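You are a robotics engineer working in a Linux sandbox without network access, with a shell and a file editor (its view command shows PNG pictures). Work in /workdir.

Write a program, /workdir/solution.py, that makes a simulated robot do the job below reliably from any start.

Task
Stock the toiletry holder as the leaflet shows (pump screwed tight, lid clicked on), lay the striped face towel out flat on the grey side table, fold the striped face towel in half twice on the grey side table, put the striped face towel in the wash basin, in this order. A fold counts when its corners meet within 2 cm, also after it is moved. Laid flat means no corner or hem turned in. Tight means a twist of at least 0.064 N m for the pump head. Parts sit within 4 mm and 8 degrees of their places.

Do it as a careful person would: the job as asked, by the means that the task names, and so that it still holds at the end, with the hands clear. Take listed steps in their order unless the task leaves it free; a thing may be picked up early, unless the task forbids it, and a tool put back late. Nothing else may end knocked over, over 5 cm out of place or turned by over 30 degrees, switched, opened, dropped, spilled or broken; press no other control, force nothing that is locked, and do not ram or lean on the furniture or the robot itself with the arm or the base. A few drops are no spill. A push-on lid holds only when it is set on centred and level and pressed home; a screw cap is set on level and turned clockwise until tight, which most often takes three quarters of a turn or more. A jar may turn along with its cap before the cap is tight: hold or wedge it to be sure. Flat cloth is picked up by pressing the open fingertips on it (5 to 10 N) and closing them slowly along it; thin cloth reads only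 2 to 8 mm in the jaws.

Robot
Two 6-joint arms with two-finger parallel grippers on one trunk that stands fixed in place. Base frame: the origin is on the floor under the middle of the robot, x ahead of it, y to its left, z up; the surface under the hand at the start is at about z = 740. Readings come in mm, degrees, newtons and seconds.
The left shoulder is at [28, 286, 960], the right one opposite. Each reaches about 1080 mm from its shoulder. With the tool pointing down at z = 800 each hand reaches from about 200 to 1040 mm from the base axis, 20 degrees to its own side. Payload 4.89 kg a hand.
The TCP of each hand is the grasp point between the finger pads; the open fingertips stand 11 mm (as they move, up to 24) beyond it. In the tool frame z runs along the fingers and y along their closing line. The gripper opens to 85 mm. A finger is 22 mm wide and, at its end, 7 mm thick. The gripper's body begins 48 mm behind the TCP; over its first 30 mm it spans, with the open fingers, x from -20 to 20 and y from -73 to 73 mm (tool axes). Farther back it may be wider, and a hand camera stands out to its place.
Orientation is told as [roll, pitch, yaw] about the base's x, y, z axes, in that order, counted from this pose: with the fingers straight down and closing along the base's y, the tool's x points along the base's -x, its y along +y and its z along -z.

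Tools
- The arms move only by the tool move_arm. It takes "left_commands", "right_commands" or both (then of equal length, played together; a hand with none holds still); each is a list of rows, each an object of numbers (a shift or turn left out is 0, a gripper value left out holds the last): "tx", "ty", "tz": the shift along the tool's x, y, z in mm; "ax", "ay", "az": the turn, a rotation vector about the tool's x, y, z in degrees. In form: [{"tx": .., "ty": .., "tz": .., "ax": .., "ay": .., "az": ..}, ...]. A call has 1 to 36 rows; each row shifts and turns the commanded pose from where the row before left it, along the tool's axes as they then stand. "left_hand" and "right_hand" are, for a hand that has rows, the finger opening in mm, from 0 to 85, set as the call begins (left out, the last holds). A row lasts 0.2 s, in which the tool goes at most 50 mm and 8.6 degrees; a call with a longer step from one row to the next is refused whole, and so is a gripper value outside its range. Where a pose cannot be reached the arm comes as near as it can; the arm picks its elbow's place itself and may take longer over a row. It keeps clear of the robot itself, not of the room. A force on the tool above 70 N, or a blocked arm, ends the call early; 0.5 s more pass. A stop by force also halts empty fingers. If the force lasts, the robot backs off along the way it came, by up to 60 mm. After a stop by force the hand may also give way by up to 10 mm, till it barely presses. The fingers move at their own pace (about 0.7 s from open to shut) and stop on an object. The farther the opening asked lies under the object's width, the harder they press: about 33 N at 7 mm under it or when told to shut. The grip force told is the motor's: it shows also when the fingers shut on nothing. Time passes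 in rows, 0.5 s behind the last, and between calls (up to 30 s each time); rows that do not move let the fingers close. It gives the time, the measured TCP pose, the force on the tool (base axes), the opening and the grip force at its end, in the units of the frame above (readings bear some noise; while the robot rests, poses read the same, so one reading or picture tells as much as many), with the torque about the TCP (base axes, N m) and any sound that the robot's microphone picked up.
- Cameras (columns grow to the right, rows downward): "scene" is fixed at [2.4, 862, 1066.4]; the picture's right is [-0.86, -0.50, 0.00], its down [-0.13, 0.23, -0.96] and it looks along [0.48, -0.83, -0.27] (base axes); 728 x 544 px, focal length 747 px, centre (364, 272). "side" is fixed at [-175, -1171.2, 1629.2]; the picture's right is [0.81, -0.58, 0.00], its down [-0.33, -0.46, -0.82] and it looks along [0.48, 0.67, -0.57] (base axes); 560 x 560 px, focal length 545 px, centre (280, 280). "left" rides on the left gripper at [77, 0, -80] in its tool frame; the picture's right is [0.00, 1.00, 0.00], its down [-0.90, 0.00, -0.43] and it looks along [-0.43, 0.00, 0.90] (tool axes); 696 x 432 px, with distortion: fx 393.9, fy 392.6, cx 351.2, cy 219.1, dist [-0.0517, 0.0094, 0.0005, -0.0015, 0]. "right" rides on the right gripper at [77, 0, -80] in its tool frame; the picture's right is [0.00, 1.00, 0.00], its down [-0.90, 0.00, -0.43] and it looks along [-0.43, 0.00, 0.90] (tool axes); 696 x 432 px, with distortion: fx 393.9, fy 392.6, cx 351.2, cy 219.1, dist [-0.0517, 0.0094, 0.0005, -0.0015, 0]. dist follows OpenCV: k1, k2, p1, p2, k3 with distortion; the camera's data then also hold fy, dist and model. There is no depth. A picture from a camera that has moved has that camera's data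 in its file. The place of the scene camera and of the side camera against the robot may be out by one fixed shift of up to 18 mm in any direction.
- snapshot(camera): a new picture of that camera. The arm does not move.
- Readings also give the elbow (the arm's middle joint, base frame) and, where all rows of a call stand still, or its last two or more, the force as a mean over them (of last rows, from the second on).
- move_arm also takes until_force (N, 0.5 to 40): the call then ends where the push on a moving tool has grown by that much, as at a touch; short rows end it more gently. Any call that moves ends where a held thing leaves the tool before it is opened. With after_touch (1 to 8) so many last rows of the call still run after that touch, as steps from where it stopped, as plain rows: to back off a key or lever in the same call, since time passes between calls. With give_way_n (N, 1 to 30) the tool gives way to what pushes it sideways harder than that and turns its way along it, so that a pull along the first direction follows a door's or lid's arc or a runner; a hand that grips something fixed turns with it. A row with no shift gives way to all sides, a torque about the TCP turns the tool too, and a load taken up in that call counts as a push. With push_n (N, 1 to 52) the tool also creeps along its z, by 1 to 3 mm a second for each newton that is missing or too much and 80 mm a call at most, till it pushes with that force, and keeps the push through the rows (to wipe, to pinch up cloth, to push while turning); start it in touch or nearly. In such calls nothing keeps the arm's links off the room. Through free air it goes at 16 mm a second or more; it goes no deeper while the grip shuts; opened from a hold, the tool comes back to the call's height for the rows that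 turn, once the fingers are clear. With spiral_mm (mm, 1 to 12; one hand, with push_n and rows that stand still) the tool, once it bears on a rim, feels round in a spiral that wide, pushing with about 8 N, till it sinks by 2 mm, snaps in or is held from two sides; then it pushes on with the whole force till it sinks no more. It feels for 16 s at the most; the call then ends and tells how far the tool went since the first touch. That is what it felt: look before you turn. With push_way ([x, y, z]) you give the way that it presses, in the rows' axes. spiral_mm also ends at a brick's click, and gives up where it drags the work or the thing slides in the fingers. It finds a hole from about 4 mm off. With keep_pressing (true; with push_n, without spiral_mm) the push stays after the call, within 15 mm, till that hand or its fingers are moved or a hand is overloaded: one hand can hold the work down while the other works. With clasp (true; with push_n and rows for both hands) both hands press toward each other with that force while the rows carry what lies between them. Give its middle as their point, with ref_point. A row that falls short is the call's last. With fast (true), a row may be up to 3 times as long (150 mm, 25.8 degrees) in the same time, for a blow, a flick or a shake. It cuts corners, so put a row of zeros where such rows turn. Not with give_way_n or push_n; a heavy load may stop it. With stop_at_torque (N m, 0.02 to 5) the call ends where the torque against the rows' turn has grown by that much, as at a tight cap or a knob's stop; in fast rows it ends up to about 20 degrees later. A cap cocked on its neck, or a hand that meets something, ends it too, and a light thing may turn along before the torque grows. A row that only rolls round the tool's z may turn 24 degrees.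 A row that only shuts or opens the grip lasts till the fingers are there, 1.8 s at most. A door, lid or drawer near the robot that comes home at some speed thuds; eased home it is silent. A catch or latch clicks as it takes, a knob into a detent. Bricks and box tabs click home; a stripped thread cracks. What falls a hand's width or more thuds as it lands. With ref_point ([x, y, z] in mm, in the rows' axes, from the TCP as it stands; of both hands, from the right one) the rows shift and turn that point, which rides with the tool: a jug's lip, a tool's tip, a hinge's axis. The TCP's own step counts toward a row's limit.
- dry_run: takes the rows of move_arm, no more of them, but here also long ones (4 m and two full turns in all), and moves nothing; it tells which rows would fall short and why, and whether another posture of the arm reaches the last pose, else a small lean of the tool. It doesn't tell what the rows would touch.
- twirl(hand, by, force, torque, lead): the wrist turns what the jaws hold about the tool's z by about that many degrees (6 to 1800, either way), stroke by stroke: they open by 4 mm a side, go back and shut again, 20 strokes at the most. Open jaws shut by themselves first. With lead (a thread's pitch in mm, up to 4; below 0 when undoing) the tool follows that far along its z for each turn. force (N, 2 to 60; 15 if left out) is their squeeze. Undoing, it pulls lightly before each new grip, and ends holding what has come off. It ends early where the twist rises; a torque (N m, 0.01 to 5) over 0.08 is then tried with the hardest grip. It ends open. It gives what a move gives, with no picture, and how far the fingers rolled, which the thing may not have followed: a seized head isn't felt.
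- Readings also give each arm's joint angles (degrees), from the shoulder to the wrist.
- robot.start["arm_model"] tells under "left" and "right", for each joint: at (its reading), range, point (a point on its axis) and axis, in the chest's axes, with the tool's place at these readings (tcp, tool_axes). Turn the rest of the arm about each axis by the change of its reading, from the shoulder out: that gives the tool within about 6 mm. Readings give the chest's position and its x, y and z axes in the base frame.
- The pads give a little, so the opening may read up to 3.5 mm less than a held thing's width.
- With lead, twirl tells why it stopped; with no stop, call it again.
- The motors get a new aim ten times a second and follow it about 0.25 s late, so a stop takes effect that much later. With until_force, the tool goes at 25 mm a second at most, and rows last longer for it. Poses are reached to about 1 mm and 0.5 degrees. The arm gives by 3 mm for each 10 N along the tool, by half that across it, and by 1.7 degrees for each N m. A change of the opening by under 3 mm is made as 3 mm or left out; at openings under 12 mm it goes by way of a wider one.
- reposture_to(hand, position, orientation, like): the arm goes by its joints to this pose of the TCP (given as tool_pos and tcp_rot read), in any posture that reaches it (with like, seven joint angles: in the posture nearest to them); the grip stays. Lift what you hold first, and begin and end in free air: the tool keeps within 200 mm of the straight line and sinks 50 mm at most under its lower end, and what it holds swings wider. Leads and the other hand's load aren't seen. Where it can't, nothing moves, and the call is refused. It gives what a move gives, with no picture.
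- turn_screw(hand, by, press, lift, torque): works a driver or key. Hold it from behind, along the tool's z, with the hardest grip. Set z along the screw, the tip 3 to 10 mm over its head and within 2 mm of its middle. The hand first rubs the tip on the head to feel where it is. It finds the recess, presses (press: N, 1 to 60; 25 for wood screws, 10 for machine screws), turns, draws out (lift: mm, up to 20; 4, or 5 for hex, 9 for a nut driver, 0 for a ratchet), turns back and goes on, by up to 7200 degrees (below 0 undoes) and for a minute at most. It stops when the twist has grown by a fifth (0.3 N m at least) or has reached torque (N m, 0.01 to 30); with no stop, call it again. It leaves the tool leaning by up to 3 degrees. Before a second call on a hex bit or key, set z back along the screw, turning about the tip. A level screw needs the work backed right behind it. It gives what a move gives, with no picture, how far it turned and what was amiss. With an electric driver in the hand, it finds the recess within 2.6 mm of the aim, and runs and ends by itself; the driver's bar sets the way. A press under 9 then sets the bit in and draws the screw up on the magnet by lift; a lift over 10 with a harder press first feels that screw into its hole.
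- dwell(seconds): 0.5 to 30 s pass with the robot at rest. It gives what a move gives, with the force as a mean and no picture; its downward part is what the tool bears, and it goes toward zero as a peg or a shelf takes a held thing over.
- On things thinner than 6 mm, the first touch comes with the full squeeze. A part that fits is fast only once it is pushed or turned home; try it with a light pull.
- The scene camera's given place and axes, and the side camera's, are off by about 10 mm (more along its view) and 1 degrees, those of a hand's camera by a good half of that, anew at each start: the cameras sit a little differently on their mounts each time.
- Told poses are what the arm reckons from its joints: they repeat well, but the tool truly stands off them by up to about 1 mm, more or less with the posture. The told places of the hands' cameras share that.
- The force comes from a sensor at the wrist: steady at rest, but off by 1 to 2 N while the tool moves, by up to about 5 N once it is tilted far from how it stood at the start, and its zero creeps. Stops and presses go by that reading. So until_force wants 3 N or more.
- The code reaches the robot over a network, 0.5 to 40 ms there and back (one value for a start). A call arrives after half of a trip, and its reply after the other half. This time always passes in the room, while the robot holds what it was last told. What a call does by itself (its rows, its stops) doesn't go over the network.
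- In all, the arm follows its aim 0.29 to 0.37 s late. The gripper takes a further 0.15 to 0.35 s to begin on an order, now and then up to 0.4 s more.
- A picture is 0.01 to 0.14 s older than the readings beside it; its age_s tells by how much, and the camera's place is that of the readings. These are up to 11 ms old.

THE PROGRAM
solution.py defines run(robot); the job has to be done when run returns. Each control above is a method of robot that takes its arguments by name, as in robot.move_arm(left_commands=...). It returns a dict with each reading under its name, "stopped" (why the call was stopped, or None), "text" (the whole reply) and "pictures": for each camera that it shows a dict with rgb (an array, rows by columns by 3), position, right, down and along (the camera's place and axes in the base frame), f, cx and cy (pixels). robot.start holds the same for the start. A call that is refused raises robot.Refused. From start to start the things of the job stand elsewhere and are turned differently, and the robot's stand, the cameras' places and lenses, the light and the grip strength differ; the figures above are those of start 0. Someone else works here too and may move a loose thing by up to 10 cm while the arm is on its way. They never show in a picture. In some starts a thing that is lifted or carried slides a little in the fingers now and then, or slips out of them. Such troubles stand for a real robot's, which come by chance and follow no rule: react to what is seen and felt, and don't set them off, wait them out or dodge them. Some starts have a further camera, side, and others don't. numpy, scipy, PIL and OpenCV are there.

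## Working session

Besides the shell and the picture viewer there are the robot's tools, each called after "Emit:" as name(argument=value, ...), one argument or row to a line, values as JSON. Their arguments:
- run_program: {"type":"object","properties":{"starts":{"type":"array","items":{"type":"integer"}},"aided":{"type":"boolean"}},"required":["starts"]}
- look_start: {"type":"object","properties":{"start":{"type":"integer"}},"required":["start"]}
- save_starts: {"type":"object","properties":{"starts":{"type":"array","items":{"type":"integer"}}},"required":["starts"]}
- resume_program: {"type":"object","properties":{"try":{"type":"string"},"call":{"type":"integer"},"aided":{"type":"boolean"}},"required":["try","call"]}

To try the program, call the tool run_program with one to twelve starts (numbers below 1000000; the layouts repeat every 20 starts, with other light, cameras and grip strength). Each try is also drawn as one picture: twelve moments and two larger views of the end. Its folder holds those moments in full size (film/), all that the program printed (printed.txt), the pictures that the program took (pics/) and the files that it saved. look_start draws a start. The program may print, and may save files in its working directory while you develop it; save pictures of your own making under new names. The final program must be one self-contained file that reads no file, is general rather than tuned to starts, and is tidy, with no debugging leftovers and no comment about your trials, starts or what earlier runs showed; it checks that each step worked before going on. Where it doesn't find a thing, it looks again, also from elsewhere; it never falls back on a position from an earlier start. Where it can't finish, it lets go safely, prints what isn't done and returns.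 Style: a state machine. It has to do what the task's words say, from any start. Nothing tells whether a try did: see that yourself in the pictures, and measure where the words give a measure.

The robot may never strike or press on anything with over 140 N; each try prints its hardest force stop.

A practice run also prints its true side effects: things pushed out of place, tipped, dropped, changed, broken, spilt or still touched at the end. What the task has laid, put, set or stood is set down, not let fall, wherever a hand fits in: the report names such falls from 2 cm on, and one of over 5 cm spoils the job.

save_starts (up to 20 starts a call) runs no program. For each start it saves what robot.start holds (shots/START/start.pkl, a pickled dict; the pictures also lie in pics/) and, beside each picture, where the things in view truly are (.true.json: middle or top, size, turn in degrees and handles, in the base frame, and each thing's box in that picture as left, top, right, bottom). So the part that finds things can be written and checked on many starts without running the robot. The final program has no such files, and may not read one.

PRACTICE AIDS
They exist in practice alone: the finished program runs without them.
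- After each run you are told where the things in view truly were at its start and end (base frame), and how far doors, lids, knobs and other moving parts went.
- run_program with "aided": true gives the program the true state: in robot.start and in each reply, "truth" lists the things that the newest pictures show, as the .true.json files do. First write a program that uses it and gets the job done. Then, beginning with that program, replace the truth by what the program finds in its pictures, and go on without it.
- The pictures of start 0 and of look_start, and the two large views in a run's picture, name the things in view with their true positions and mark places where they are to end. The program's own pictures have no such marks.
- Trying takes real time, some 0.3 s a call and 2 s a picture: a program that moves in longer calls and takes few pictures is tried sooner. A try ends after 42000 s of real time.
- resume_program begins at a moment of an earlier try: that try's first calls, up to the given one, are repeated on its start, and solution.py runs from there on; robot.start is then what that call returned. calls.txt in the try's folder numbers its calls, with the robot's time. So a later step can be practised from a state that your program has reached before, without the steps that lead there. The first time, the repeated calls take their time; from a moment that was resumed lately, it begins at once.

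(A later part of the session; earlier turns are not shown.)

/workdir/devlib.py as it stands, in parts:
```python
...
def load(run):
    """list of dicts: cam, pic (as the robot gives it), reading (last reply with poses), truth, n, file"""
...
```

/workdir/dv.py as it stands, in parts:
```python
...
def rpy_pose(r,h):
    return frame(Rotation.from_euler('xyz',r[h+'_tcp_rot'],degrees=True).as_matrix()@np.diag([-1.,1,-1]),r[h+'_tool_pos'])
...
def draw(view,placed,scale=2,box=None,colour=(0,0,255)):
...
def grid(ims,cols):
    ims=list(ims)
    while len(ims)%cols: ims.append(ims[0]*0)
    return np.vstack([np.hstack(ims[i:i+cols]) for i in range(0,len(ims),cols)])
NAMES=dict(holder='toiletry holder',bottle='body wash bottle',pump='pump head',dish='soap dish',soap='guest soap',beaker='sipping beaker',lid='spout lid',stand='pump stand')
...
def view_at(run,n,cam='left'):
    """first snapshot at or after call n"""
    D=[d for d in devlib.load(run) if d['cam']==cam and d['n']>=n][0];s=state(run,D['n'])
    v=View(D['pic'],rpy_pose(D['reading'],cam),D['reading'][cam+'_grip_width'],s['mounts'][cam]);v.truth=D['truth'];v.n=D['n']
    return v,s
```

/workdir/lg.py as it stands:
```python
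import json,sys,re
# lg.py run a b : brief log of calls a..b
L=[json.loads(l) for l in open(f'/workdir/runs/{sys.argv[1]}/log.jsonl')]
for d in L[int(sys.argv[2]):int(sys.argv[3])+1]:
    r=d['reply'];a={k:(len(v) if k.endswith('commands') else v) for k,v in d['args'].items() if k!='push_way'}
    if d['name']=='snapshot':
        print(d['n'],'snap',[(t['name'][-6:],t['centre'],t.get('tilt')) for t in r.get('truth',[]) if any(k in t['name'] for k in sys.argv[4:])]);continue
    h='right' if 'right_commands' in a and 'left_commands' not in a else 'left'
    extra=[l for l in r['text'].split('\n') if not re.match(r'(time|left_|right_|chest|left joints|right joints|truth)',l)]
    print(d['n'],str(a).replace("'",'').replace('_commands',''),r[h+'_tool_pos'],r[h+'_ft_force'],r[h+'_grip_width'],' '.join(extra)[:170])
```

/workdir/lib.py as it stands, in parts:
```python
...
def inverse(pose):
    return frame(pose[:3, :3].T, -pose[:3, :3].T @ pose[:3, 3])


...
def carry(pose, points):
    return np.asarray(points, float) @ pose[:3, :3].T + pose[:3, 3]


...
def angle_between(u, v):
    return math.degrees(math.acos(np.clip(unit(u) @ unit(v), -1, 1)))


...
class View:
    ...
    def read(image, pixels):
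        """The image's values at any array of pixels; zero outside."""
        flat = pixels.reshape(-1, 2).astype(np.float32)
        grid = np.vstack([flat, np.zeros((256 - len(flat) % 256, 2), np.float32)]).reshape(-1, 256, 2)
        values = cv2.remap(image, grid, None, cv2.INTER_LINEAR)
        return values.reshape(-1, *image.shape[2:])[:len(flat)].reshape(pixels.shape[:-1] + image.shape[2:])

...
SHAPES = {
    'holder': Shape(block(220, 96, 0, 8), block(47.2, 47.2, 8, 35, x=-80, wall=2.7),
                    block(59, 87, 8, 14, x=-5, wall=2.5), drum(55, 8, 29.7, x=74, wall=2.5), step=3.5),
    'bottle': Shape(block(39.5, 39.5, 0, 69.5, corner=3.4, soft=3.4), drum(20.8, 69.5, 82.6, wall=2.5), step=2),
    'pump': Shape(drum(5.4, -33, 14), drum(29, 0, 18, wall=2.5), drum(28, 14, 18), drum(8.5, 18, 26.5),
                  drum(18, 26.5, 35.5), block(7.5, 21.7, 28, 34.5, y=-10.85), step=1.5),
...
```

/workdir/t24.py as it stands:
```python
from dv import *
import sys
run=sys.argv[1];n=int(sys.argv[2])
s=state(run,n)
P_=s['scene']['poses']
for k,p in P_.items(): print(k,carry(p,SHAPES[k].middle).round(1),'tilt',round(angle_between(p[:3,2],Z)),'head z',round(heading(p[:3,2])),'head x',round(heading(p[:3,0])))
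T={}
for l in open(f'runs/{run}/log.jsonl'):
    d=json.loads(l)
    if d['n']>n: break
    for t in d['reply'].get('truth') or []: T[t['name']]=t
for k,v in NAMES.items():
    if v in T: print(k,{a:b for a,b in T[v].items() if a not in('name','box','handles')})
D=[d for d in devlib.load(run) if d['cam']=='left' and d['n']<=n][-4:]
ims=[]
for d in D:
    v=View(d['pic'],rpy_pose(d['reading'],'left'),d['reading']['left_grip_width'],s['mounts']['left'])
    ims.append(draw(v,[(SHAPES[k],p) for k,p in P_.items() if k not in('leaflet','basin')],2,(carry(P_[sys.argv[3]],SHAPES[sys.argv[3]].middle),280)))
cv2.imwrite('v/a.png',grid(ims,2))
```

```bash
cd /workdir; grep -n "" runs/027_start54/notes.txt | grep -v "track\|sits" | sed -n '8,130p' | cut -c1-200
```

```text
8:  find pump 0.56
9:mapped 8 []
10:== take bottle 18 18.6
11:plan bottle 0.0 True 40 60 0 1
12:  confirm bottle 0.71 0.9 0.4 [ 0.3 -0.1  0. ] [ 0.  -0.  -0.2]
13:  grip 38.9 29.1 [ 0.2 -0.4  0.4] [ 0.13 -0.4  -0.59]
14:== bring bottle 24 36.0
15:  hold 0.54 38.9
16:    moved? 0.59 [-0. -0. -0.] [-0.1 -0.3  0.6]
17:  confirm holder 0.59 0.83 0.6 [ 0.4 -0.4 -0. ] [ 0.  -0.  -0.1]
18:== seat bottle 27 39.8
19:  seat True 1.5 [ 0.1 -0.4 -0.1]
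20:== survey bottle 30 46.2
28:== take pump 39 54.5
29:plan pump 11.1 True 29 39 44 65
30:  confirm pump 0.53 0.91 0.2 [ 0.3  0.1 -0. ] [-0.1 -0.1 -0.1]
31:  grip 28.8 34.5 [-1.6  0.7  2. ] [ 0.45 -0.63  0.  ]
32:== bring pump 45 84.2
33:  hold 0.42 28.8
34:    moved? 0.43 [ 0.  -0.1  0. ] [-0.  -0.3 -0.4]
35:  confirm bottle 0.5 0.91 1.7 [3.5 0.9 0. ] [-0.1 -0.  -4.1]
36:!! the pump met something above its seat
37:== recover pump 48 94.4
38:== survey pump 54 107.1
46:== take pump 63 116.6
47:shift pump 3.0 6 [615.26 452.78 764.55] 90
48:plan pump 14.6 False 6 26 19 19
49:  confirm pump 0.4 0.64 0.4 [ 0.5 -0.  -0. ] [-0.1 -0.1 -0.1]
50:  grip 4.7 34.9 [-0.7  0.7  0.9] [-0.67 -0.35 -0.25]
51:== put_aside pump 69 127.3
52:  hold 0.46 4.7
53:    moved? 0.51 [ 0.  -0.  -0.1] [-0.  -0.2 -0.9]
54:== survey pump 75 137.2
62:== take pump 84 145.9
63:plan pump 8.7 True 29 49 43 65
64:  confirm pump 0.59 0.96 0.3 [ 0.2  0.3 -0. ] [-0.1 -0.1 -0. ]
65:  grip 28.8 34.4 [-2.3 -2.7  1.6] [ 0.79 -0.05 -0.19]
66:== bring pump 90 155.7
67:  hold 0.32 28.8
68:    moved? 0.63 [-0.   0.1  0. ] [-0.  -0.1 -1.9]
69:  confirm bottle 0.47 0.89 2.2 [4.9 0.9 0. ] [-0.1 -0.  -5.3]
70:== seat pump 93 163.7
71:  seat True 18.7 [-1.7  0.5  3.1]
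72:  spiral 20.7 [ 2.62  3.36 20.74] [-2.   0.3  2.8] time: 166.0
73:left_tool_pos: [647.3, 226.7, 862.0]
74:left_tcp_rot: [2.0, -66.3, 8.0]
75:left_ft_force: [-2.0, 0.3, 2.8]
76:left_mean force: [-1.87, 0.48, 3.01]
77:left_moment: [-0.06, 0.26, -0.03]
78:left_grip_width:
79:!! the pump does not go into its seat
80:== recover pump 95 166.0
81:== survey pump 101 178.3
89:== take pump 110 187.1
90:plan pump 10.7 True 29 49 43 65
91:  confirm pump 0.53 0.95 0.6 [ 0.4  0.3 -0. ] [0.1 0.  0. ]
92:  grip 28.8 38.2 [-2.  -2.5  4.4] [ 0.9  -0.1   0.14]
93:== bring pump 116 199.1
94:  hold 0.57 28.8
95:  confirm bottle 0.45 0.91 2.3 [5.3 0.1 0. ] [-0.1 -0.  -4.4]
96:== seat pump 119 207.0
97:  seat True 15.7 [-0.6  0.3  2.8]
98:  spiral 6.0 [-5.7  -2.29  6.04] [-3.9 -0.5  9.6] time: 227.3
99:left_tool_pos: [636.9, 228.8, 849.1]
100:left_tcp_rot: [3.1, -67.4, -6.5]
101:left_ft_force: [-3.9, -0.5, 9.6]
102:left_mean force: [-0.66, -0.86, 10.84]
103:left_moment: [0.13, 0.17, 0.13]
104:left_grip_widt
105:!! the pump does not go into its seat
106:== recover pump 121 227.3
107:== survey pump 127 239.3
115:== take pump 136 248.2
116:shift pump 2.9 6 [614.75 456.57 765.57] 45
117:plan pump 12.7 False 6 26 19 19
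118:  confirm pump 0.47 0.92 0.5 [ 0.   0.6 -0. ] [-0.1  0.  -0. ]
119:  grip 4.7 35.7 [-1.3 -0.6  0.2] [ 0.35 -0.05  0.93]
120:== put_aside pump 142 261.5
121:  hold 0.44 4.7
122:    moved? 0.46 [ 0.   0.1 -0.2] [-0.  -0.1  0.8]
123:== survey pump 148 270.4
131:== take pump 157 279.1
132:plan pump 8.4 True 29 49 44 65
133:  confirm pump 0.57 0.95 0.3 [-0.1  0.2 -0. ] [-0.1  0.  -0.1]
134:  grip 28.8 37.9 [-0.9 -2.9  0.7] [-0.68 -0.52  0.15]
135:== bring pump 163 288.9
136:  hold 0.49 28.8
137:    moved? 0.48 [ 0.  -0.2  0. ] [-0.  -0.4  0.2]
138:  confirm bottle 0.4 0.93 2.5 [5.7 0.4 0. ] [-0.1 -0.  -5.3]
139:== seat pump 166 296.4
140:  seat True 1.3 [-1.9  0.   3.2]
141:  started [-2.4 -2.5  5.9] [0.2  0.13 0.37] None
142:== survey pump 170 302.8
149:== screw pump 179 311.8
150:  confirm holder 0.6 0.91 0.5 [ 0.3  0.4 -0. ] [-0. -0. -0.]
151:  stroke 170 False [0.89 0.33 1.92] [-1.8 -2.4  4.3] [-0.05 -0.03  0.02]
152:  stroke 350 False [ 0.31 -0.09  2.92] [-1.3 -3.4  6.2] [-0.13 -0.05  0.02]
153:  stroke 531 False [0.15 0.21 4.73] [-0.8 -3.5  4.1] [-0.16 -0.06  0.02]
154:    step -66.8 0.17
155:    step -70.0 0.17
156:  stroke 697 True [-0.58 -0.39  3.24] [-1.8  2.6  0. ] [0.08 0.01 0.18]
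157:== survey pump 202 369.1
164:== take dish 211 377.6
165:plan dish 1.1 True 80 85 1 1
166:  confirm dish 0.37 0.66 0.5 [-0.3 -0.5 -0. ] [-0.  -0.  -0.1]
167:  grip 79.9 37.5 [-0.5  0.   0.1] [0.53 0.55 0.05]
168:== bring dish 217 387.1
169:!! the hand was stopped: stopped in row 17 (left hand): the held thing left the tool; the commanded pose is now the measured one
170:== recover dish 218 390.9
171:== survey dish 220 393.0
177:  find dish 0.22
179:  find dish 0.22
181:  find dish 0.26
183:  find dish 0.33
185:  find dish 0.05
187:!! not found: dish
188:== recover dish 261 445.5
189:== survey dish 261 445.5
195:  find dish 0.37
196:== take dish 269 455.5
197:plan dish 1.0 True 80 85 7 1
198:  confirm dish 0.34 0.86 1.6 [ 1.2 -0.1 -0. ] [-0.  -0.3  2.3]
199:  grip 72.4 0.0 [-0.7 -0.3  0. ] [ 0.04 -0.2  -0.38]
```

```bash
cd /workdir; export OMP_NUM_THREADS=1 OPENBLAS_NUM_THREADS=1; sed -n '116,140p;155,215p' runs/027_start53/notes.txt | grep -v "^left_" | cut -c1-150; cat > t25.py <<'E'
# truth vs belief at each state
from dv import *
import sys
run=sys.argv[1];a=int(sys.argv[2]);b=int(sys.argv[3]);names=sys.argv[4:]
L=[json.loads(l) for l in open(f'runs/{run}/log.jsonl')]
for f in sorted(glob.glob(f'runs/{run}/state_*.pkl')):
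    n=int(f.split('state_')[1][:3])
    if not a<=n<=b: continue
    s=pickle.load(open(f,'rb'));T={}
    for d in L[:n+1]:
        for t in d['reply'].get('truth') or []: T[t['name']]=t
    out=[]
    for k in names:
        p=s['scene']['poses'].get(k);t=T.get(NAMES[k])
        out.append(f"{k} T{np.array(t['centre']).astype(int)} y{t['yaw']:.0f} t{t['tilt']} B"+('-' if p is None else f"{(carry(p,SHAPES[k].middle)-t['centre']).round(1)} t{angle_between(p[:3,2],Z):.0f}"))
    print(n,s['state'],' | '.join(out))
E
python t25.py 027_start53 160 260 holder beaker lid
```

```text
== survey beaker 168 281.1
  track holder 0.43 0.93 [ 0.4 -0.7 -0.4]
  track lid 0.62 0.99 [ 0.  -0.1 -0.5]
  sits beaker 0.54 0.55 0.8 0.75
  sits soap 0.58 0.59 1.7 0.98
  sits pump 0.33 0.35 1.5 0.99
== take lid 177 291.0
plan lid 1.8 True 55 75 1 0
  confirm lid 0.65 0.98 0.8 [-0.9  0.2  0. ] [ 0.  -0.   0.3]
  grip 52.5 12.3 [ 0.7 -0.5 -0.5] [ 0.15  0.19 -0.73]
== bring lid 183 307.9
  hold 0.7 54.1
  confirm holder 0.42 0.89 0.4 [-0.  -0.4 -0. ] [0.  0.  0.1]
== seat lid 186 312.0
  seat True 0.5 [ 0.5 -0.8  0.8]
== survey lid 189 316.9
  track holder 0.39 0.91 [-0.3  0.2  1.5]
  sits lid 0.52 0.64 4.6 0.94
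  track lid 0.62 0.96 [ 4.  -0.7 -0.7]
  sits beaker 0.35 0.52 1.3 0.72
  sits soap 0.65 0.64 2.4 0.97
  sits pump 0.16 0.3 3.1 0.97
  misfit lid [ 2.1  3.  -0.9] 3.1
== take lid 198 326.3
plan lid 1.2 True 55 75 0 3
== survey lid 211 351.1
  track holder 0.4 0.89 [ 0.6  0.2 -0.4]
  sits lid 0.55 0.64 2.3 0.96
  sits soap 0.71 0.71 0.6 0.98
  sits pump 0.29 0.3 3.7 0.99
== press lid 220 360.5
  confirm lid 0.62 0.96 1.2 [-0.5 -1.2 -0. ] [-0.   0.  -0.3]
== survey lid 225 367.5
  track holder 0.39 0.91 [-0.5  0.   0.3]
  sits lid 0.51 0.65 3.8 0.95
  track lid 0.64 0.96 [ 2.9 -1.9 -1. ]
  sits beaker 0.38 0.46 1.4 0.65
  sits soap 0.63 0.67 2.0 0.95
  sits pump 0.31 0.35 3.1 0.99
  misfit lid [ 0.5  3.8 -2.1] 3.0
== take lid 234 377.1
plan lid 1.2 True 55 75 1 2
  confirm lid 0.67 0.96 0.6 [-0.7 -0.1  0. ] [-0.   0.  -0.4]
  grip 54.8 21.8 [ 0.7  0.3 -0.3] [ 0.06  0.42 -1.03]
== bring lid 240 390.4
  hold 0.66 54.8
  confirm holder 0.41 0.91 0.8 [ 0.6 -0.6 -0. ] [ 0.   0.  -0.1]
== seat lid 243 393.5
  seat True -1.5 [ 1.3  0.5 -0.3]
== survey lid 246 398.5
  track holder 0.4 0.89 [ 0.   0.2 -0.3]
  sits lid 0.51 0.63 1.1 0.95
  sits soap 0.66 0.67 0.7 0.97
  sits pump 0.3 0.31 4.5 0.99
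== press lid 255 407.9
  confirm lid 0.6 0.96 1.3 [-0.5 -1.4 -0. ] [0.  0.  0.2]
  press 12 [-1.1 -0.1 11.2] [-0.19 -0.49  1.56] 
  press 20 [-2.3  0.3 19. ] [-0.07 -1.05  1.85] 
  press 30 [-1.9 -0.3 30. ] [-0.15 -1.36  2.34] 
  press 40 [-3.8  0.1 40.1] [-0.31 -1.63  2.64] 
  press 50 [-3.7  1.2 49.3] [-0.35 -2.08  3.03] 
== take lid 265 424.4
plan lid 1.1 True 55 75 1 1
  confirm lid 0.6 0.94 2.1 [-2.1  0.8 -0. ] [0. 0. 0.]
  grip 54.8 21.7 [ 0.4 -0.1 -0.6] [0.17 0.23 0.5 ]
== bring lid 271 444.1
  hold 0.44 54.8
    moved? 0.64 [-0.  -0.1  0. ] [-0.   0.1  2.2]
  confirm holder 0.39 0.91 0.4 [-0.2 -0.4 -0. ] [ 0.  0. -0.]
== seat lid 274 447.3
  seat True 0.1 [-0.3 -0.1 -0.1]
== survey lid 277 452.1
  track holder 0.4 0.91 [ 0.4  0.1 -0.7]
  sits lid 0.64 0.64 1.3 0.97
  sits soap 0.62 0.64 0.9 0.97
  sits pump 0.32 0.34 3.8 0.99
== press lid 286 462.4
  confirm lid 0.66 0.96 0.3 [ 0.1 -0.3  0. ] [ 0.  0. -0.]
  press 12 [-1.1  0.2 11.9] [ 0.54  1.22 -0.05] 
  press 20 [-0.6 -0.2 18.9] [0.64 1.39 0.25] 
  press 30 [-1.8 -0.7 29.3] [0.87 1.97 0.83] 
  press 40 [-2.7  0.2 39.1] [0.73 2.53 1.32] 
  press 50 [-3.4 -1.7 50.9] [0.94 2.88 1.61] 
== take lid 296 479.7
plan lid 1.1 True 55 75 1 1
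  confirm lid 0.62 0.95 0.3 [0.2 0.2 0. ] [-0.   0.  -0.2]
160 bring holder T[560 327 763] y-92 t0 B[12.7 -0.9  0.4] t1 | beaker T[329 221 781] y31 t0 B[243.7  30.6   8.4] t1 | lid T[340 324 761] y-90 t0 B-
160 seat holder T[560 327 763] y-92 t0 B[12.9 -0.5  0.4] t1 | beaker T[329 221 781] y31 t0 B[244.1  31.    8.4] t1 | lid T[340 324 761] y-90 t0 B-
160 survey holder T[560 327 763] y-92 t0 B[12.9 -0.5  0.4] t1 | beaker T[329 221 781] y31 t0 B[244.1  31.    8.4] t1 | lid T[340 324 761] y-90 t0 B[232.2 -72.   71.5] t1
161 press holder T[560 327 763] y-92 t0 B[13.8 -1.   0.2] t0 | beaker T[329 221 781] y31 t0 B[245.4  30.5   8.2] t0 | lid T[340 324 761] y-90 t0 B[232.  -71.8  71.2] t0
162 take holder T[560 327 763] y-92 t0 B[13.8 -1.   0.2] t0 | beaker T[329 221 836] y31 t0 B[245.4  30.5 -46.8] t0 | lid T[340 324 761] y-90 t0 B[231.9 -71.9  71.2] t0
162 bring holder T[560 327 763] y-92 t0 B[-0.2 -0.4  0.5] t0 | beaker T[329 221 836] y31 t0 B- | lid T[340 324 761] y-90 t0 B[1.  0.2 0.7] t1
163 bring holder T[560 327 763] y-92 t0 B[13.8 -1.   0.2] t0 | beaker T[557 253 829] y-15 t0 B[ 17.4  -1.5 -39.8] t0 | lid T[340 324 761] y-90 t0 B-
163 seat holder T[560 327 763] y-92 t0 B[13.9 -1.1  0.2] t0 | beaker T[557 253 829] y-15 t0 B[ 17.6  -1.6 -39.8] t0 | lid T[340 324 761] y-90 t0 B-
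163 survey holder T[560 327 763] y-92 t0 B[13.9 -1.1  0.2] t0 | beaker T[557 253 829] y-15 t0 B[ 17.6  -1.6 -39.8] t0 | lid T[340 324 761] y-90 t0 B[234.4 -72.7  71.2] t0
164 press holder T[560 327 763] y-92 t0 B[13.8 -1.1  0.2] t1 | beaker T[557 253 829] y-15 t0 B[ 17.2  -1.7 -40. ] t1 | lid T[340 324 761] y-90 t0 B[233.5 -72.2  71.1] t1
165 recover holder T[560 327 763] y-92 t0 B[13.8 -1.1  0.2] t1 | beaker T[557 252 817] y-15 t1 B[ 17.2  -0.7 -28. ] t1 | lid T[340 324 761] y-90 t0 B[233.4 -72.3  71.1] t1
165 survey holder T[560 327 763] y-92 t0 B[13.8 -1.1  0.2] t1 | beaker T[557 252 817] y-15 t1 B[ 17.2  -0.7 -28. ] t1 | lid T[340 324 761] y-90 t0 B[233.4 -72.3  71.1] t1
165 seat holder T[560 327 763] y-92 t0 B[-0.3  0.3  0.5] t0 | beaker T[557 252 817] y-15 t1 B- | lid T[340 324 761] y-90 t0 B[1.  0.2 0.7] t1
166 press holder T[560 327 763] y-92 t0 B[14.4 -1.2  0.4] t0 | beaker T[557 253 790] y-15 t0 B[18.2 -1.7 -0.8] t0 | lid T[340 324 761] y-90 t0 B[234.9 -72.4  71.2] t0
167 take holder T[560 327 763] y-92 t0 B[14.4 -1.2  0.4] t0 | beaker T[557 253 790] y-14 t0 B[18.2 -1.7 -0.8] t0 | lid T[340 324 761] y-90 t0 B[233.9 -71.9  71.3] t0
168 bring holder T[560 327 763] y-92 t0 B[14.4 -1.2  0.4] t0 | beaker T[557 253 790] y-14 t0 B[18.2 -1.7 -0.8] t0 | lid T[340 324 761] y-90 t0 B-
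168 seat holder T[560 327 763] y-92 t0 B[14.8 -1.2  0.4] t0 | beaker T[557 253 790] y-14 t0 B[18.6 -1.7 -0.8] t0 | lid T[340 324 761] y-90 t0 B-
168 survey holder T[560 327 763] y-92 t0 B[14.8 -1.2  0.4] t0 | beaker T[557 253 790] y-14 t0 B[18.6 -1.7 -0.8] t0 | lid T[340 324 761] y-90 t0 B[235.3 -72.9  71.2] t0
168 survey holder T[560 327 763] y-92 t0 B[-0.3  0.3  0.5] t0 | beaker T[557 253 790] y-14 t0 B[ 0.9  0.3 -0.4] t0 | lid T[340 324 761] y-90 t0 B[1.  0.2 0.7] t1
169 press holder T[560 327 763] y-92 t0 B[15.1 -1.2  0.5] t1 | beaker T[557 253 790] y-14 t0 B[18.6 -1.7 -0.4] t1 | lid T[340 324 761] y-90 t0 B[234.9 -72.8  71.6] t1
170 take holder T[560 327 763] y-92 t0 B[15.1 -1.2  0.5] t1 | beaker T[557 253 790] y-14 t0 B[18.6 -1.7 -0.4] t1 | lid T[340 324 761] y-90 t0 B[234.7 -72.8  71.6] t1
171 bring holder T[560 327 763] y-92 t0 B[15.1 -1.2  0.5] t1 | beaker T[557 253 790] y-14 t0 B[18.6 -1.7 -0.4] t1 | lid T[340 324 761] y-90 t0 B-
171 seat holder T[560 327 763] y-92 t0 B[15.4 -1.3  0.5] t1 | beaker T[557 253 790] y-14 t0 B[19.  -1.8 -0.4] t1 | lid T[340 324 761] y-90 t0 B-
172 survey holder T[560 327 763] y-92 t0 B[15.4 -1.3  0.5] t1 | beaker T[557 253 790] y-14 t0 B[19.  -1.8 -0.4] t1 | lid T[340 324 761] y-90 t0 B[235.1 -72.9  71.6] t1
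172 press holder T[560 327 763] y-92 t0 B[15.7 -1.4  0.1] t0 | beaker T[557 253 790] y-14 t0 B[19.8 -2.  -1.1] t0 | lid T[340 324 761] y-90 t0 B[235.8 -73.   71. ] t0
173 take holder T[560 327 763] y-92 t0 B[15.7 -1.4  0.1] t0 | beaker T[557 253 790] y-14 t0 B[19.8 -2.  -1.1] t0 | lid T[340 324 761] y-90 t0 B[235.7 -73.1  71. ] t0
174 bring holder T[560 327 763] y-92 t0 B[15.7 -1.4  0.1] t0 | beaker T[557 253 790] y-14 t0 B[19.8 -2.  -1.1] t0 | lid T[340 324 761] y-90 t0 B-
174 seat holder T[560 327 763] y-92 t0 B[16.  -1.5  0.1] t0 | beaker T[557 253 790] y-14 t0 B[20.1 -2.  -1.1] t0 | lid T[340 324 761] y-90 t0 B-
175 survey holder T[560 327 763] y-92 t0 B[16.  -1.5  0.1] t0 | beaker T[557 253 790] y-14 t0 B[20.1 -2.  -1.1] t0 | lid T[340 324 761] y-90 t0 B[237.  -73.2  71. ] t0
176 press holder T[560 327 763] y-92 t0 B[16.1 -1.4  0.4] t1 | beaker T[557 253 790] y-14 t0 B[19.9 -1.9 -0.6] t1 | lid T[340 324 761] y-90 t0 B[236.7 -72.9  71.4] t1
177 take holder T[560 327 763] y-92 t0 B[16.1 -1.4  0.4] t1 | beaker T[557 253 790] y-14 t0 B[19.9 -1.9 -0.6] t1 | lid T[340 324 761] y-90 t0 B[236.8 -72.9  71.4] t1
177 bring holder T[560 327 763] y-92 t0 B[16.1 -1.4  0.4] t1 | beaker T[557 253 790] y-14 t0 B[19.9 -1.9 -0.6] t1 | lid T[340 324 761] y-90 t0 B-
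177 seat holder T[560 327 763] y-92 t0 B[16.4 -1.5  0.4] t1 | beaker T[557 253 790] y-14 t0 B[20.3 -2.  -0.6] t1 | lid T[340 324 761] y-90 t0 B-
177 take holder T[560 327 763] y-92 t0 B[ 0.1 -0.5  0.1] t0 | beaker T[557 253 790] y-14 t0 B[ 0.6  0.2 -0.9] t0 | lid T[340 324 761] y-90 t0 B[1.1 0.2 0.3] t1
178 survey holder T[560 327 763] y-92 t0 B[16.4 -1.5  0.4] t1 | beaker T[557 253 790] y-14 t0 B[20.3 -2.  -0.6] t1 | lid T[340 324 761] y-90 t0 B[236.5 -73.1  71.4] t1
179 press holder T[560 327 763] y-92 t0 B[17.  -1.5  0.2] t0 | beaker T[557 253 790] y-14 t0 B[21.4 -1.9 -0.7] t0 | lid T[340 324 761] y-90 t0 B[237.  -72.6  71.4] t0
180 take holder T[560 327 763] y-92 t0 B[17.  -1.5  0.2] t0 | beaker T[557 253 790] y-14 t0 B[21.4 -1.9 -0.7] t0 | lid T[340 324 761] y-90 t0 B[236.6 -72.7  71.4] t0
180 bring holder T[560 327 763] y-92 t0 B[17.  -1.5  0.2] t0 | beaker T[557 253 790] y-14 t0 B[21.4 -1.9 -0.7] t0 | lid T[340 324 761] y-90 t0 B-
181 seat holder T[560 327 763] y-92 t0 B[17.1 -1.6  0.2] t0 | beaker T[557 253 790] y-14 t0 B[21.6 -2.  -0.7] t0 | lid T[340 324 761] y-90 t0 B-
181 survey holder T[560 327 763] y-92 t0 B[17.1 -1.6  0.2] t0 | beaker T[557 253 790] y-14 t0 B[21.6 -2.  -0.7] t0 | lid T[340 324 761] y-90 t0 B[238.5 -73.   71.4] t0
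182 press holder T[560 327 763] y-92 t0 B[17.2 -1.7  0.2] t1 | beaker T[557 253 790] y-14 t0 B[21.2 -2.3 -0.8] t1 | lid T[340 325 761] y-90 t0 B[237.6 -73.8  71.2] t1
183 take holder T[560 327 763] y-92 t0 B[17.2 -1.7  0.2] t1 | beaker T[557 253 790] y-14 t0 B[21.2 -2.3 -0.8] t1 | lid T[340 325 816] y-90 t0 B[237.5 -73.9  16.2] t1
183 bring holder T[560 327 763] y-92 t0 B[17.2 -1.7  0.2] t1 | beaker T[557 253 790] y-14 t0 B[21.2 -2.3 -0.8] t1 | lid T[340 325 816] y-90 t0 B-
183 bring holder T[560 327 763] y-92 t0 B[ 0.1 -0.5  0.1] t0 | beaker T[557 253 790] y-14 t0 B[ 0.6  0.2 -0.9] t0 | lid T[340 325 816] y-90 t0 B-
184 seat holder T[560 327 763] y-92 t0 B[17.4 -1.9  0.2] t1 | beaker T[557 253 790] y-14 t0 B[21.4 -2.4 -0.8] t1 | lid T[557 253 857] y-95 t1 B-
184 survey holder T[560 327 763] y-92 t0 B[17.4 -1.9  0.2] t1 | beaker T[557 253 790] y-14 t0 B[21.4 -2.4 -0.8] t1 | lid T[557 253 857] y-95 t1 B[ 20.6  -2.5 -24.8] t1
186 seat holder T[560 327 763] y-92 t0 B[ 0.1 -0.6  0.1] t0 | beaker T[557 253 790] y-14 t0 B[ 0.7 -0.  -0.9] t0 | lid T[558 254 844] y-95 t1 B-
189 survey holder T[560 327 763] y-92 t0 B[ 0.1 -0.6  0.1] t0 | beaker T[557 253 790] y-14 t0 B[ 0.7 -0.  -0.9] t0 | lid T[558 253 833] y-95 t0 B[-0.3 -0.1 -0.9] t0
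198 take holder T[560 327 763] y-92 t0 B[-1.1 -0.3  1.6] t3 | beaker T[557 253 790] y-14 t0 B[-1.2  1.2  1.2] t3 | lid T[558 253 833] y-95 t0 B[0.1 0.1 0.5] t0
204 bring holder T[560 327 763] y-92 t0 B[-1.1 -0.3  1.6] t3 | beaker T[557 253 790] y-14 t0 B[-1.2  1.2  1.2] t3 | lid T[557 253 888] y-95 t0 B-
207 seat holder T[560 327 763] y-92 t0 B[-1.1 -0.3  1.6] t3 | beaker T[557 253 790] y-14 t0 B[-1.2  1.2  1.2] t3 | lid T[553 255 845] y-94 t3 B-
211 survey holder T[560 327 763] y-92 t0 B[-1.1 -0.3  1.6] t3 | beaker T[558 252 790] y-15 t0 B[-2.2  2.2  1.2] t3 | lid T[558 252 832] y-93 t0 B[-4.2  2.5  2.2] t3
220 press holder T[560 327 763] y-92 t0 B[ 0.7 -0.2  1.3] t1 | beaker T[558 252 790] y-15 t0 B[1.4 2.  0.4] t1 | lid T[558 252 832] y-93 t0 B[0.4 0.7 1.4] t1
225 survey holder T[560 327 763] y-92 t0 B[ 0.7 -0.2  1.3] t1 | beaker T[558 252 790] y-15 t0 B[1.4 2.  0.4] t1 | lid T[558 252 832] y-93 t0 B[2.2 2.  0.4] t1
234 take holder T[560 327 763] y-92 t0 B[-0.8 -0.1  1.5] t2 | beaker T[558 252 790] y-15 t0 B[-2.8  0.1  1.1] t2 | lid T[558 252 832] y-93 t0 B[0.3 0.6 0.2] t1
240 bring holder T[560 327 763] y-92 t0 B[-0.8 -0.1  1.5] t2 | beaker T[557 252 845] y-15 t0 B[ -1.8   0.1 -53.9] t2 | lid T[557 253 886] y-94 t0 B-
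243 seat holder T[560 327 763] y-92 t0 B[-0.5 -0.4  1.5] t2 | beaker T[556 252 805] y-14 t3 B[ -0.5  -0.2 -13.9] t2 | lid T[554 253 846] y-93 t3 B-
246 survey holder T[560 327 763] y-92 t0 B[-0.5 -0.4  1.5] t2 | beaker T[558 252 790] y-13 t0 B[-2.5 -0.2  1.1] t2 | lid T[558 252 832] y-92 t0 B[-4.1  0.2  2.1] t2
255 press holder T[560 327 763] y-92 t0 B[ 0.6 -0.2  1.2] t1 | beaker T[558 252 790] y-13 t0 B[ 0.5 -0.1  0.7] t1 | lid T[558 252 832] y-92 t0 B[0.9 0.8 1.7] t1
```

```bash
cd /workdir; export OMP_NUM_THREADS=1 OPENBLAS_NUM_THREADS=1; python - <<'E'
import re
s=open('t25.py').read()
s=s.replace("for f in sorted(glob.glob(f'runs/{run}/state_*.pkl')):\n    n=int(f.split('state_')[1][:3])","for f in sorted(glob.glob(f'runs/{run}/state_*.pkl')):\n    n=int(f.split('state_')[1].split('_')[0])")
s=s.replace("""    print(n,s['state'],' | '.join(out))""","""    if s['job'].get('holding'):
        k=s['job']['part'];t=T[NAMES[k]];p=rpy_pose(s['readings'],'left')@inverse(s['job']['grasp'][1][1])
        out.append(f"HELD {(carry(p,SHAPES[k].middle)-t['centre']).round(1)} t{angle_between(p[:3,2],Z):.0f}")
    print(n,s['state'],' | '.join(out))""")
open('t25.py','w').write(s)
E
python t25.py 027_start54 27 215 holder bottle pump; python t25.py 027_start54 211 300 dish
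```

```text
27 seat holder T[683 307 762] y74 t1 B[-0.1 -0.3 -1.1] t1 | bottle T[661 229 823] y-15 t1 B- | pump T[564 443 767] y73 t108 B[-0.2 -0.7 -0.1] t109 | HELD [-0.1 -0.5  0.4] t1
30 survey holder T[683 307 762] y74 t1 B[-0.1 -0.3 -1.1] t1 | bottle T[662 230 793] y-16 t1 B[-0.7 -0.9 -1.4] t1 | pump T[564 443 767] y73 t108 B[-0.2 -0.7 -0.1] t109
39 take holder T[683 307 762] y74 t1 B[-0.   0.1 -0.9] t1 | bottle T[662 230 793] y-16 t1 B[-0.3 -0.2 -0.9] t1 | pump T[564 443 767] y73 t108 B[-0.1 -0.7 -0.3] t109
45 bring holder T[683 307 762] y74 t1 B[-0.   0.1 -0.9] t1 | bottle T[662 230 793] y-16 t1 B[-0.3 -0.2 -0.9] t1 | pump T[564 444 822] y76 t108 B- | HELD [ 0.2 -1.3  0.1] t109
48 recover holder T[683 307 762] y74 t1 B[-0.   0.1 -0.9] t1 | bottle T[662 230 793] y-16 t1 B[-0.3 -0.2 -0.9] t1 | pump T[663 227 860] y-27 t3 B- | HELD [-0.   1.6 -0.4] t1
54 survey holder T[683 307 762] y74 t1 B[-0.   0.1 -0.9] t1 | bottle T[662 230 793] y-16 t1 B[-0.3 -0.2 -0.9] t1 | pump T[564 443 767] y76 t108 B[ 0.1 -1.  -0.2] t110
63 take holder T[683 307 762] y74 t1 B[-0.  -0.  -1.1] t1 | bottle T[662 230 793] y-16 t1 B[-0.2 -0.4 -1.2] t1 | pump T[564 443 767] y76 t108 B[-0.8 -0.1 -1. ] t109
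69 put_aside holder T[683 307 762] y74 t1 B[-0.  -0.  -1.1] t1 | bottle T[662 230 793] y-16 t1 B[-0.2 -0.4 -1.2] t1 | pump T[564 443 822] y76 t108 B- | HELD [-0.4  0.3 -1.2] t109
75 survey holder T[683 307 762] y74 t1 B[-0.  -0.  -1.1] t1 | bottle T[662 230 793] y-16 t1 B[-0.2 -0.4 -1.2] t1 | pump T[618 455 767] y-21 t108 B[ 0.  -0.2 -1.2] t109
84 take holder T[683 307 762] y74 t1 B[ 0.1  0.  -1.2] t1 | bottle T[662 230 793] y-16 t1 B[-0.1 -0.3 -1.3] t1 | pump T[618 455 767] y-21 t108 B[-0.3 -0.6 -0.6] t108
90 bring holder T[683 307 762] y74 t1 B[ 0.1  0.  -1.2] t1 | bottle T[662 230 793] y-16 t1 B[-0.1 -0.3 -1.3] t1 | pump T[618 455 822] y-20 t109 B- | HELD [-0.4 -0.5 -1.1] t108
93 seat holder T[683 307 761] y74 t1 B[ 0.1  0.  -0.2] t1 | bottle T[662 230 793] y-16 t1 B[-0.1 -0.3 -1.3] t1 | pump T[658 225 843] y-26 t1 B- | HELD [3.1 0.9 0.2] t1
95 recover holder T[683 307 761] y74 t1 B[ 0.1  0.  -0.2] t1 | bottle T[662 229 793] y-16 t1 B[-0.1  0.7 -1.3] t1 | pump T[661 226 847] y-26 t1 B- | HELD [3.2 1.  0.8] t2
101 survey holder T[683 307 762] y74 t1 B[ 0.1  0.  -1.2] t1 | bottle T[662 229 793] y-16 t1 B[-0.1  0.7 -1.3] t1 | pump T[624 461 765] y-50 t108 B[-6.7 -4.9 -5.2] t109
110 take holder T[683 307 762] y74 t1 B[-0.1 -0.2 -0.9] t1 | bottle T[662 229 793] y-16 t1 B[-0.1  0.6 -1. ] t1 | pump T[624 461 765] y-50 t108 B[-1.  -0.1  0.4] t108
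116 bring holder T[683 307 762] y74 t1 B[-0.1 -0.2 -0.9] t1 | bottle T[662 229 793] y-16 t1 B[-0.1  0.6 -1. ] t1 | pump T[624 461 820] y-50 t108 B- | HELD [-0.9  0.2 -0.1] t108
119 seat holder T[683 307 762] y74 t1 B[-0.1 -0.2 -0.9] t1 | bottle T[662 229 793] y-16 t1 B[-0.1  0.6 -1. ] t1 | pump T[661 224 840] y-13 t1 B- | HELD [-0.   0.6 -0.4] t1
121 recover holder T[684 306 762] y73 t2 B[-1.1  0.8 -0.9] t1 | bottle T[661 229 793] y-17 t2 B[ 0.9  0.6 -1. ] t1 | pump T[655 224 834] y-16 t7 B- | HELD [-0.3  0.6 -0.6] t3
127 survey holder T[684 306 762] y73 t1 B[-1.1  0.8 -0.9] t1 | bottle T[661 229 793] y-17 t1 B[ 0.9  0.6 -1. ] t1 | pump T[632 465 764] y-113 t108 B[-8.3 -3.2  1.2] t109
136 take holder T[684 306 762] y73 t1 B[ 0.  -0.1 -1.2] t1 | bottle T[661 229 793] y-17 t1 B[-0.4  0.1 -1.4] t1 | pump T[632 465 764] y-113 t108 B[-0.3 -0.8  0.1] t109
142 put_aside holder T[684 306 762] y73 t1 B[ 0.  -0.1 -1.2] t1 | bottle T[661 229 793] y-17 t1 B[-0.4  0.1 -1.4] t1 | pump T[632 465 819] y-113 t108 B- | HELD [-0.3 -0.3  0.2] t109
148 survey holder T[684 306 762] y73 t1 B[ 0.  -0.1 -1.2] t1 | bottle T[661 229 793] y-17 t1 B[-0.4  0.1 -1.4] t1 | pump T[618 455 764] y-171 t108 B[-0.4 -0.2  0.1] t109
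157 take holder T[684 306 762] y73 t1 B[ 0.3 -0.1 -1. ] t1 | bottle T[661 229 793] y-17 t1 B[-0.2  0.2 -1.3] t1 | pump T[618 455 764] y-171 t108 B[-0.  -0.4  0.6] t109
163 bring holder T[684 306 762] y73 t1 B[ 0.3 -0.1 -1. ] t1 | bottle T[661 229 793] y-17 t1 B[-0.2  0.2 -1.3] t1 | pump T[618 453 818] y-175 t106 B- | HELD [-0.4  1.3  1.5] t109
166 seat holder T[684 306 762] y73 t1 B[ 0.3 -0.1 -1. ] t1 | bottle T[661 229 793] y-17 t1 B[-0.2  0.2 -1.3] t1 | pump T[663 225 839] y16 t3 B- | HELD [-1.2  0.7 -0.3] t1
170 survey holder T[685 306 762] y73 t1 B[-0.7 -0.1 -1. ] t1 | bottle T[661 228 793] y-18 t1 B[-0.2  1.2 -1.3] t1 | pump T[660 224 828] y-14 t1 B[-0.2  0.9 -1. ] t1
179 screw holder T[685 306 762] y73 t1 B[-0.4 -0.1 -1.2] t1 | bottle T[661 228 793] y-18 t1 B[ 0.5  1.2 -1.3] t1 | pump T[660 224 828] y-14 t1 B[-0.   0.2 -0.9] t1
202 survey holder T[692 305 762] y67 t1 B[-7.2  1.1 -1.2] t1 | bottle T[661 230 793] y-25 t1 B[ 0.7 -0.6 -1.3] t1 | pump T[662 226 823] y9 t1 B[ 0.3 -0.7 -1.2] t1
211 take holder T[692 305 762] y67 t1 B[ 0.1  0.1 -1.1] t1 | bottle T[661 230 793] y-25 t1 B[ 0.2  1.2 -1. ] t1 | pump T[662 226 823] y9 t1 B[-0.9  0.6 -0.9] t1
211 take dish T[524 303 755] y11 t0 B[0.2 0.5 0.2] t1
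217 bring dish T[524 304 810] y11 t0 B- | HELD [-0.2 -0.5  0.7] t1
218 recover dish T[662 299 768] y-92 t1 B- | HELD [14.3  0.5 18.5] t1
220 survey dish T[662 299 768] y-92 t1 B-
261 recover dish T[662 299 768] y-92 t1 B-
261 survey dish T[662 299 768] y-92 t1 B-
269 take dish T[662 299 768] y-92 t1 B[-1.   0.4  1. ] t7
274 recover dish T[666 298 768] y-92 t5 B[-5.   1.4  1. ] t7
276 survey dish T[667 297 768] y-92 t1 B[-6.   2.4  1. ] t7
```

```bash
cd /workdir; export OMP_NUM_THREADS=1 OPENBLAS_NUM_THREADS=1; python t24.py 027_start54 119 bottle >o1.txt; head -9 o1.txt; python lg.py 027_start54 46 49; python lg.py 027_start54 91 96;  python lg.py 027_start54 117 122; python - <<'E'
from dv import *
ims=[]
for n in (47,92,118,165):
    v,s=view_at('027_start54',n);P_=s['scene']['poses']
    pl=[(SHAPES[k],p) for k,p in P_.items() if k not in('leaflet','basin')]+[(SHAPES['pump'],v.tool@inverse(s['job']['grasp'].tool))]
    ims.append(draw(v,pl,1))
cv2.imwrite('v/a.png',grid(ims,2))
E
```

```text
leaflet [900.9  26.3 857.3] tilt 18 head z 1 head x 1
holder [682.9 306.8 761.1] tilt 1 head z -82 head x 75
beaker [418.4 264.4 780.3] tilt 1 head z 19 head x -11
soap [458.1 477.6 757. ] tilt 3 head z 94 head x -93
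lid [417.  383.6 761.7] tilt 2 head z -6 head x -86
dish [523.1 302.9 755.3] tilt 1 head z 115 head x -169
stand [540.  381.2 771. ] tilt 0 head z -38 head x 0
bottle [661.9 229.6 792. ] tilt 1 head z -82 head x 75
holder {'centre': [683.0, 307.0, 762.0], 'size': [220.0, 96.0, 35.0], 'yaw': 74.0, 'tilt': 1, 'foot_top_z': [742.0, 782.0]}
46 {left: 28} [644.9, 224.0, 903.0] [-1.7, 0.6, 2.8] 28.8 
47 snap []
48 {left: 11, until_force: 5} [646.8, 227.0, 876.2] [-1.8, 0.1, 2.9] 28.8 the left forearm leant on something, up to 78 N hardest press of base, trunk or arm so far: 78 N stops so far: 1 stopped in row 11 (left hand): the arm was blocked (forea
49 {left: 3} [647.0, 227.5, 935.9] [-1.3, 0.4, 3.1] 28.8 hardest press of base, trunk or arm so far: 78 N stops so far: 1
91 {left: 22} [642.6, 223.8, 900.7] [-2.0, 0.6, 2.7] 28.8 hardest press of base, trunk or arm so far: 78 N stops so far: 1
92 snap []
93 {left: 11, until_force: 5} [644.5, 225.6, 857.8] [-1.3, 0.0, 3.1] 28.8 the left forearm leant on something, up to 55 N hardest press of base, trunk or arm so far: 78 N stops so far: 1
94 {left: 13, until_force: 4} [646.1, 226.0, 860.1] [-1.7, 0.5, 3.1] 28.8 the left forearm leant on something, up to 81 N hardest press of base, trunk or arm so far: 80 N stops so far: 2 stopped in row 4 (left hand): the arm was blocked (forear
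95 {left: 3, push_n: 8, spiral_mm: 5} [647.3, 226.7, 862.0] [-2.0, 0.3, 2.8] 28.8 the left forearm leant on something, up to 79 N hardest press of base, trunk or arm so far: 80 N stops so far: 3 stopped in row 3 (left hand): the arm was blocked (forear
96 {left: 3} [647.6, 226.3, 918.1] [-1.9, 0.6, 2.7] 28.8 the left forearm leant on something, up to 45 N hardest press of base, trunk or arm so far: 80 N stops so far: 3
117 {left: 22} [643.0, 227.6, 901.9] [-2.2, 0.0, 3.0] 28.8 hardest press of base, trunk or arm so far: 80 N stops so far: 3
118 snap []
119 {left: 11, until_force: 5} [643.5, 227.8, 856.0] [-2.2, 0.2, 2.9] 28.8 hardest press of base, trunk or arm so far: 80 N stops so far: 3
120 {left: 11, until_force: 4} [633.7, 225.4, 859.4] [-0.6, 0.3, 2.8] 28.8 the left forearm leant on something, up to 73 N hardest press of base, trunk or arm so far: 80 N stops so far: 4 stopped in row 6 (left hand): the arm was blocked (forear
121 {left: 3, push_n: 8, spiral_mm: 5} [636.9, 228.8, 849.1] [-3.9, -0.5, 9.6] 28.8 the left tool went since the first touch: [2.4, 3.3, -2.8] the left forearm leant on something, up to 67 N hardest press of base, trunk or arm so far: 80 N stops so far: 
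122 {left: 3} [639.2, 229.4, 905.9] [-2.3, -0.3, 2.9] 28.8 the left forearm leant on something, up to 29 N hardest press of base, trunk or arm so far: 80 N stops so far: 4
```

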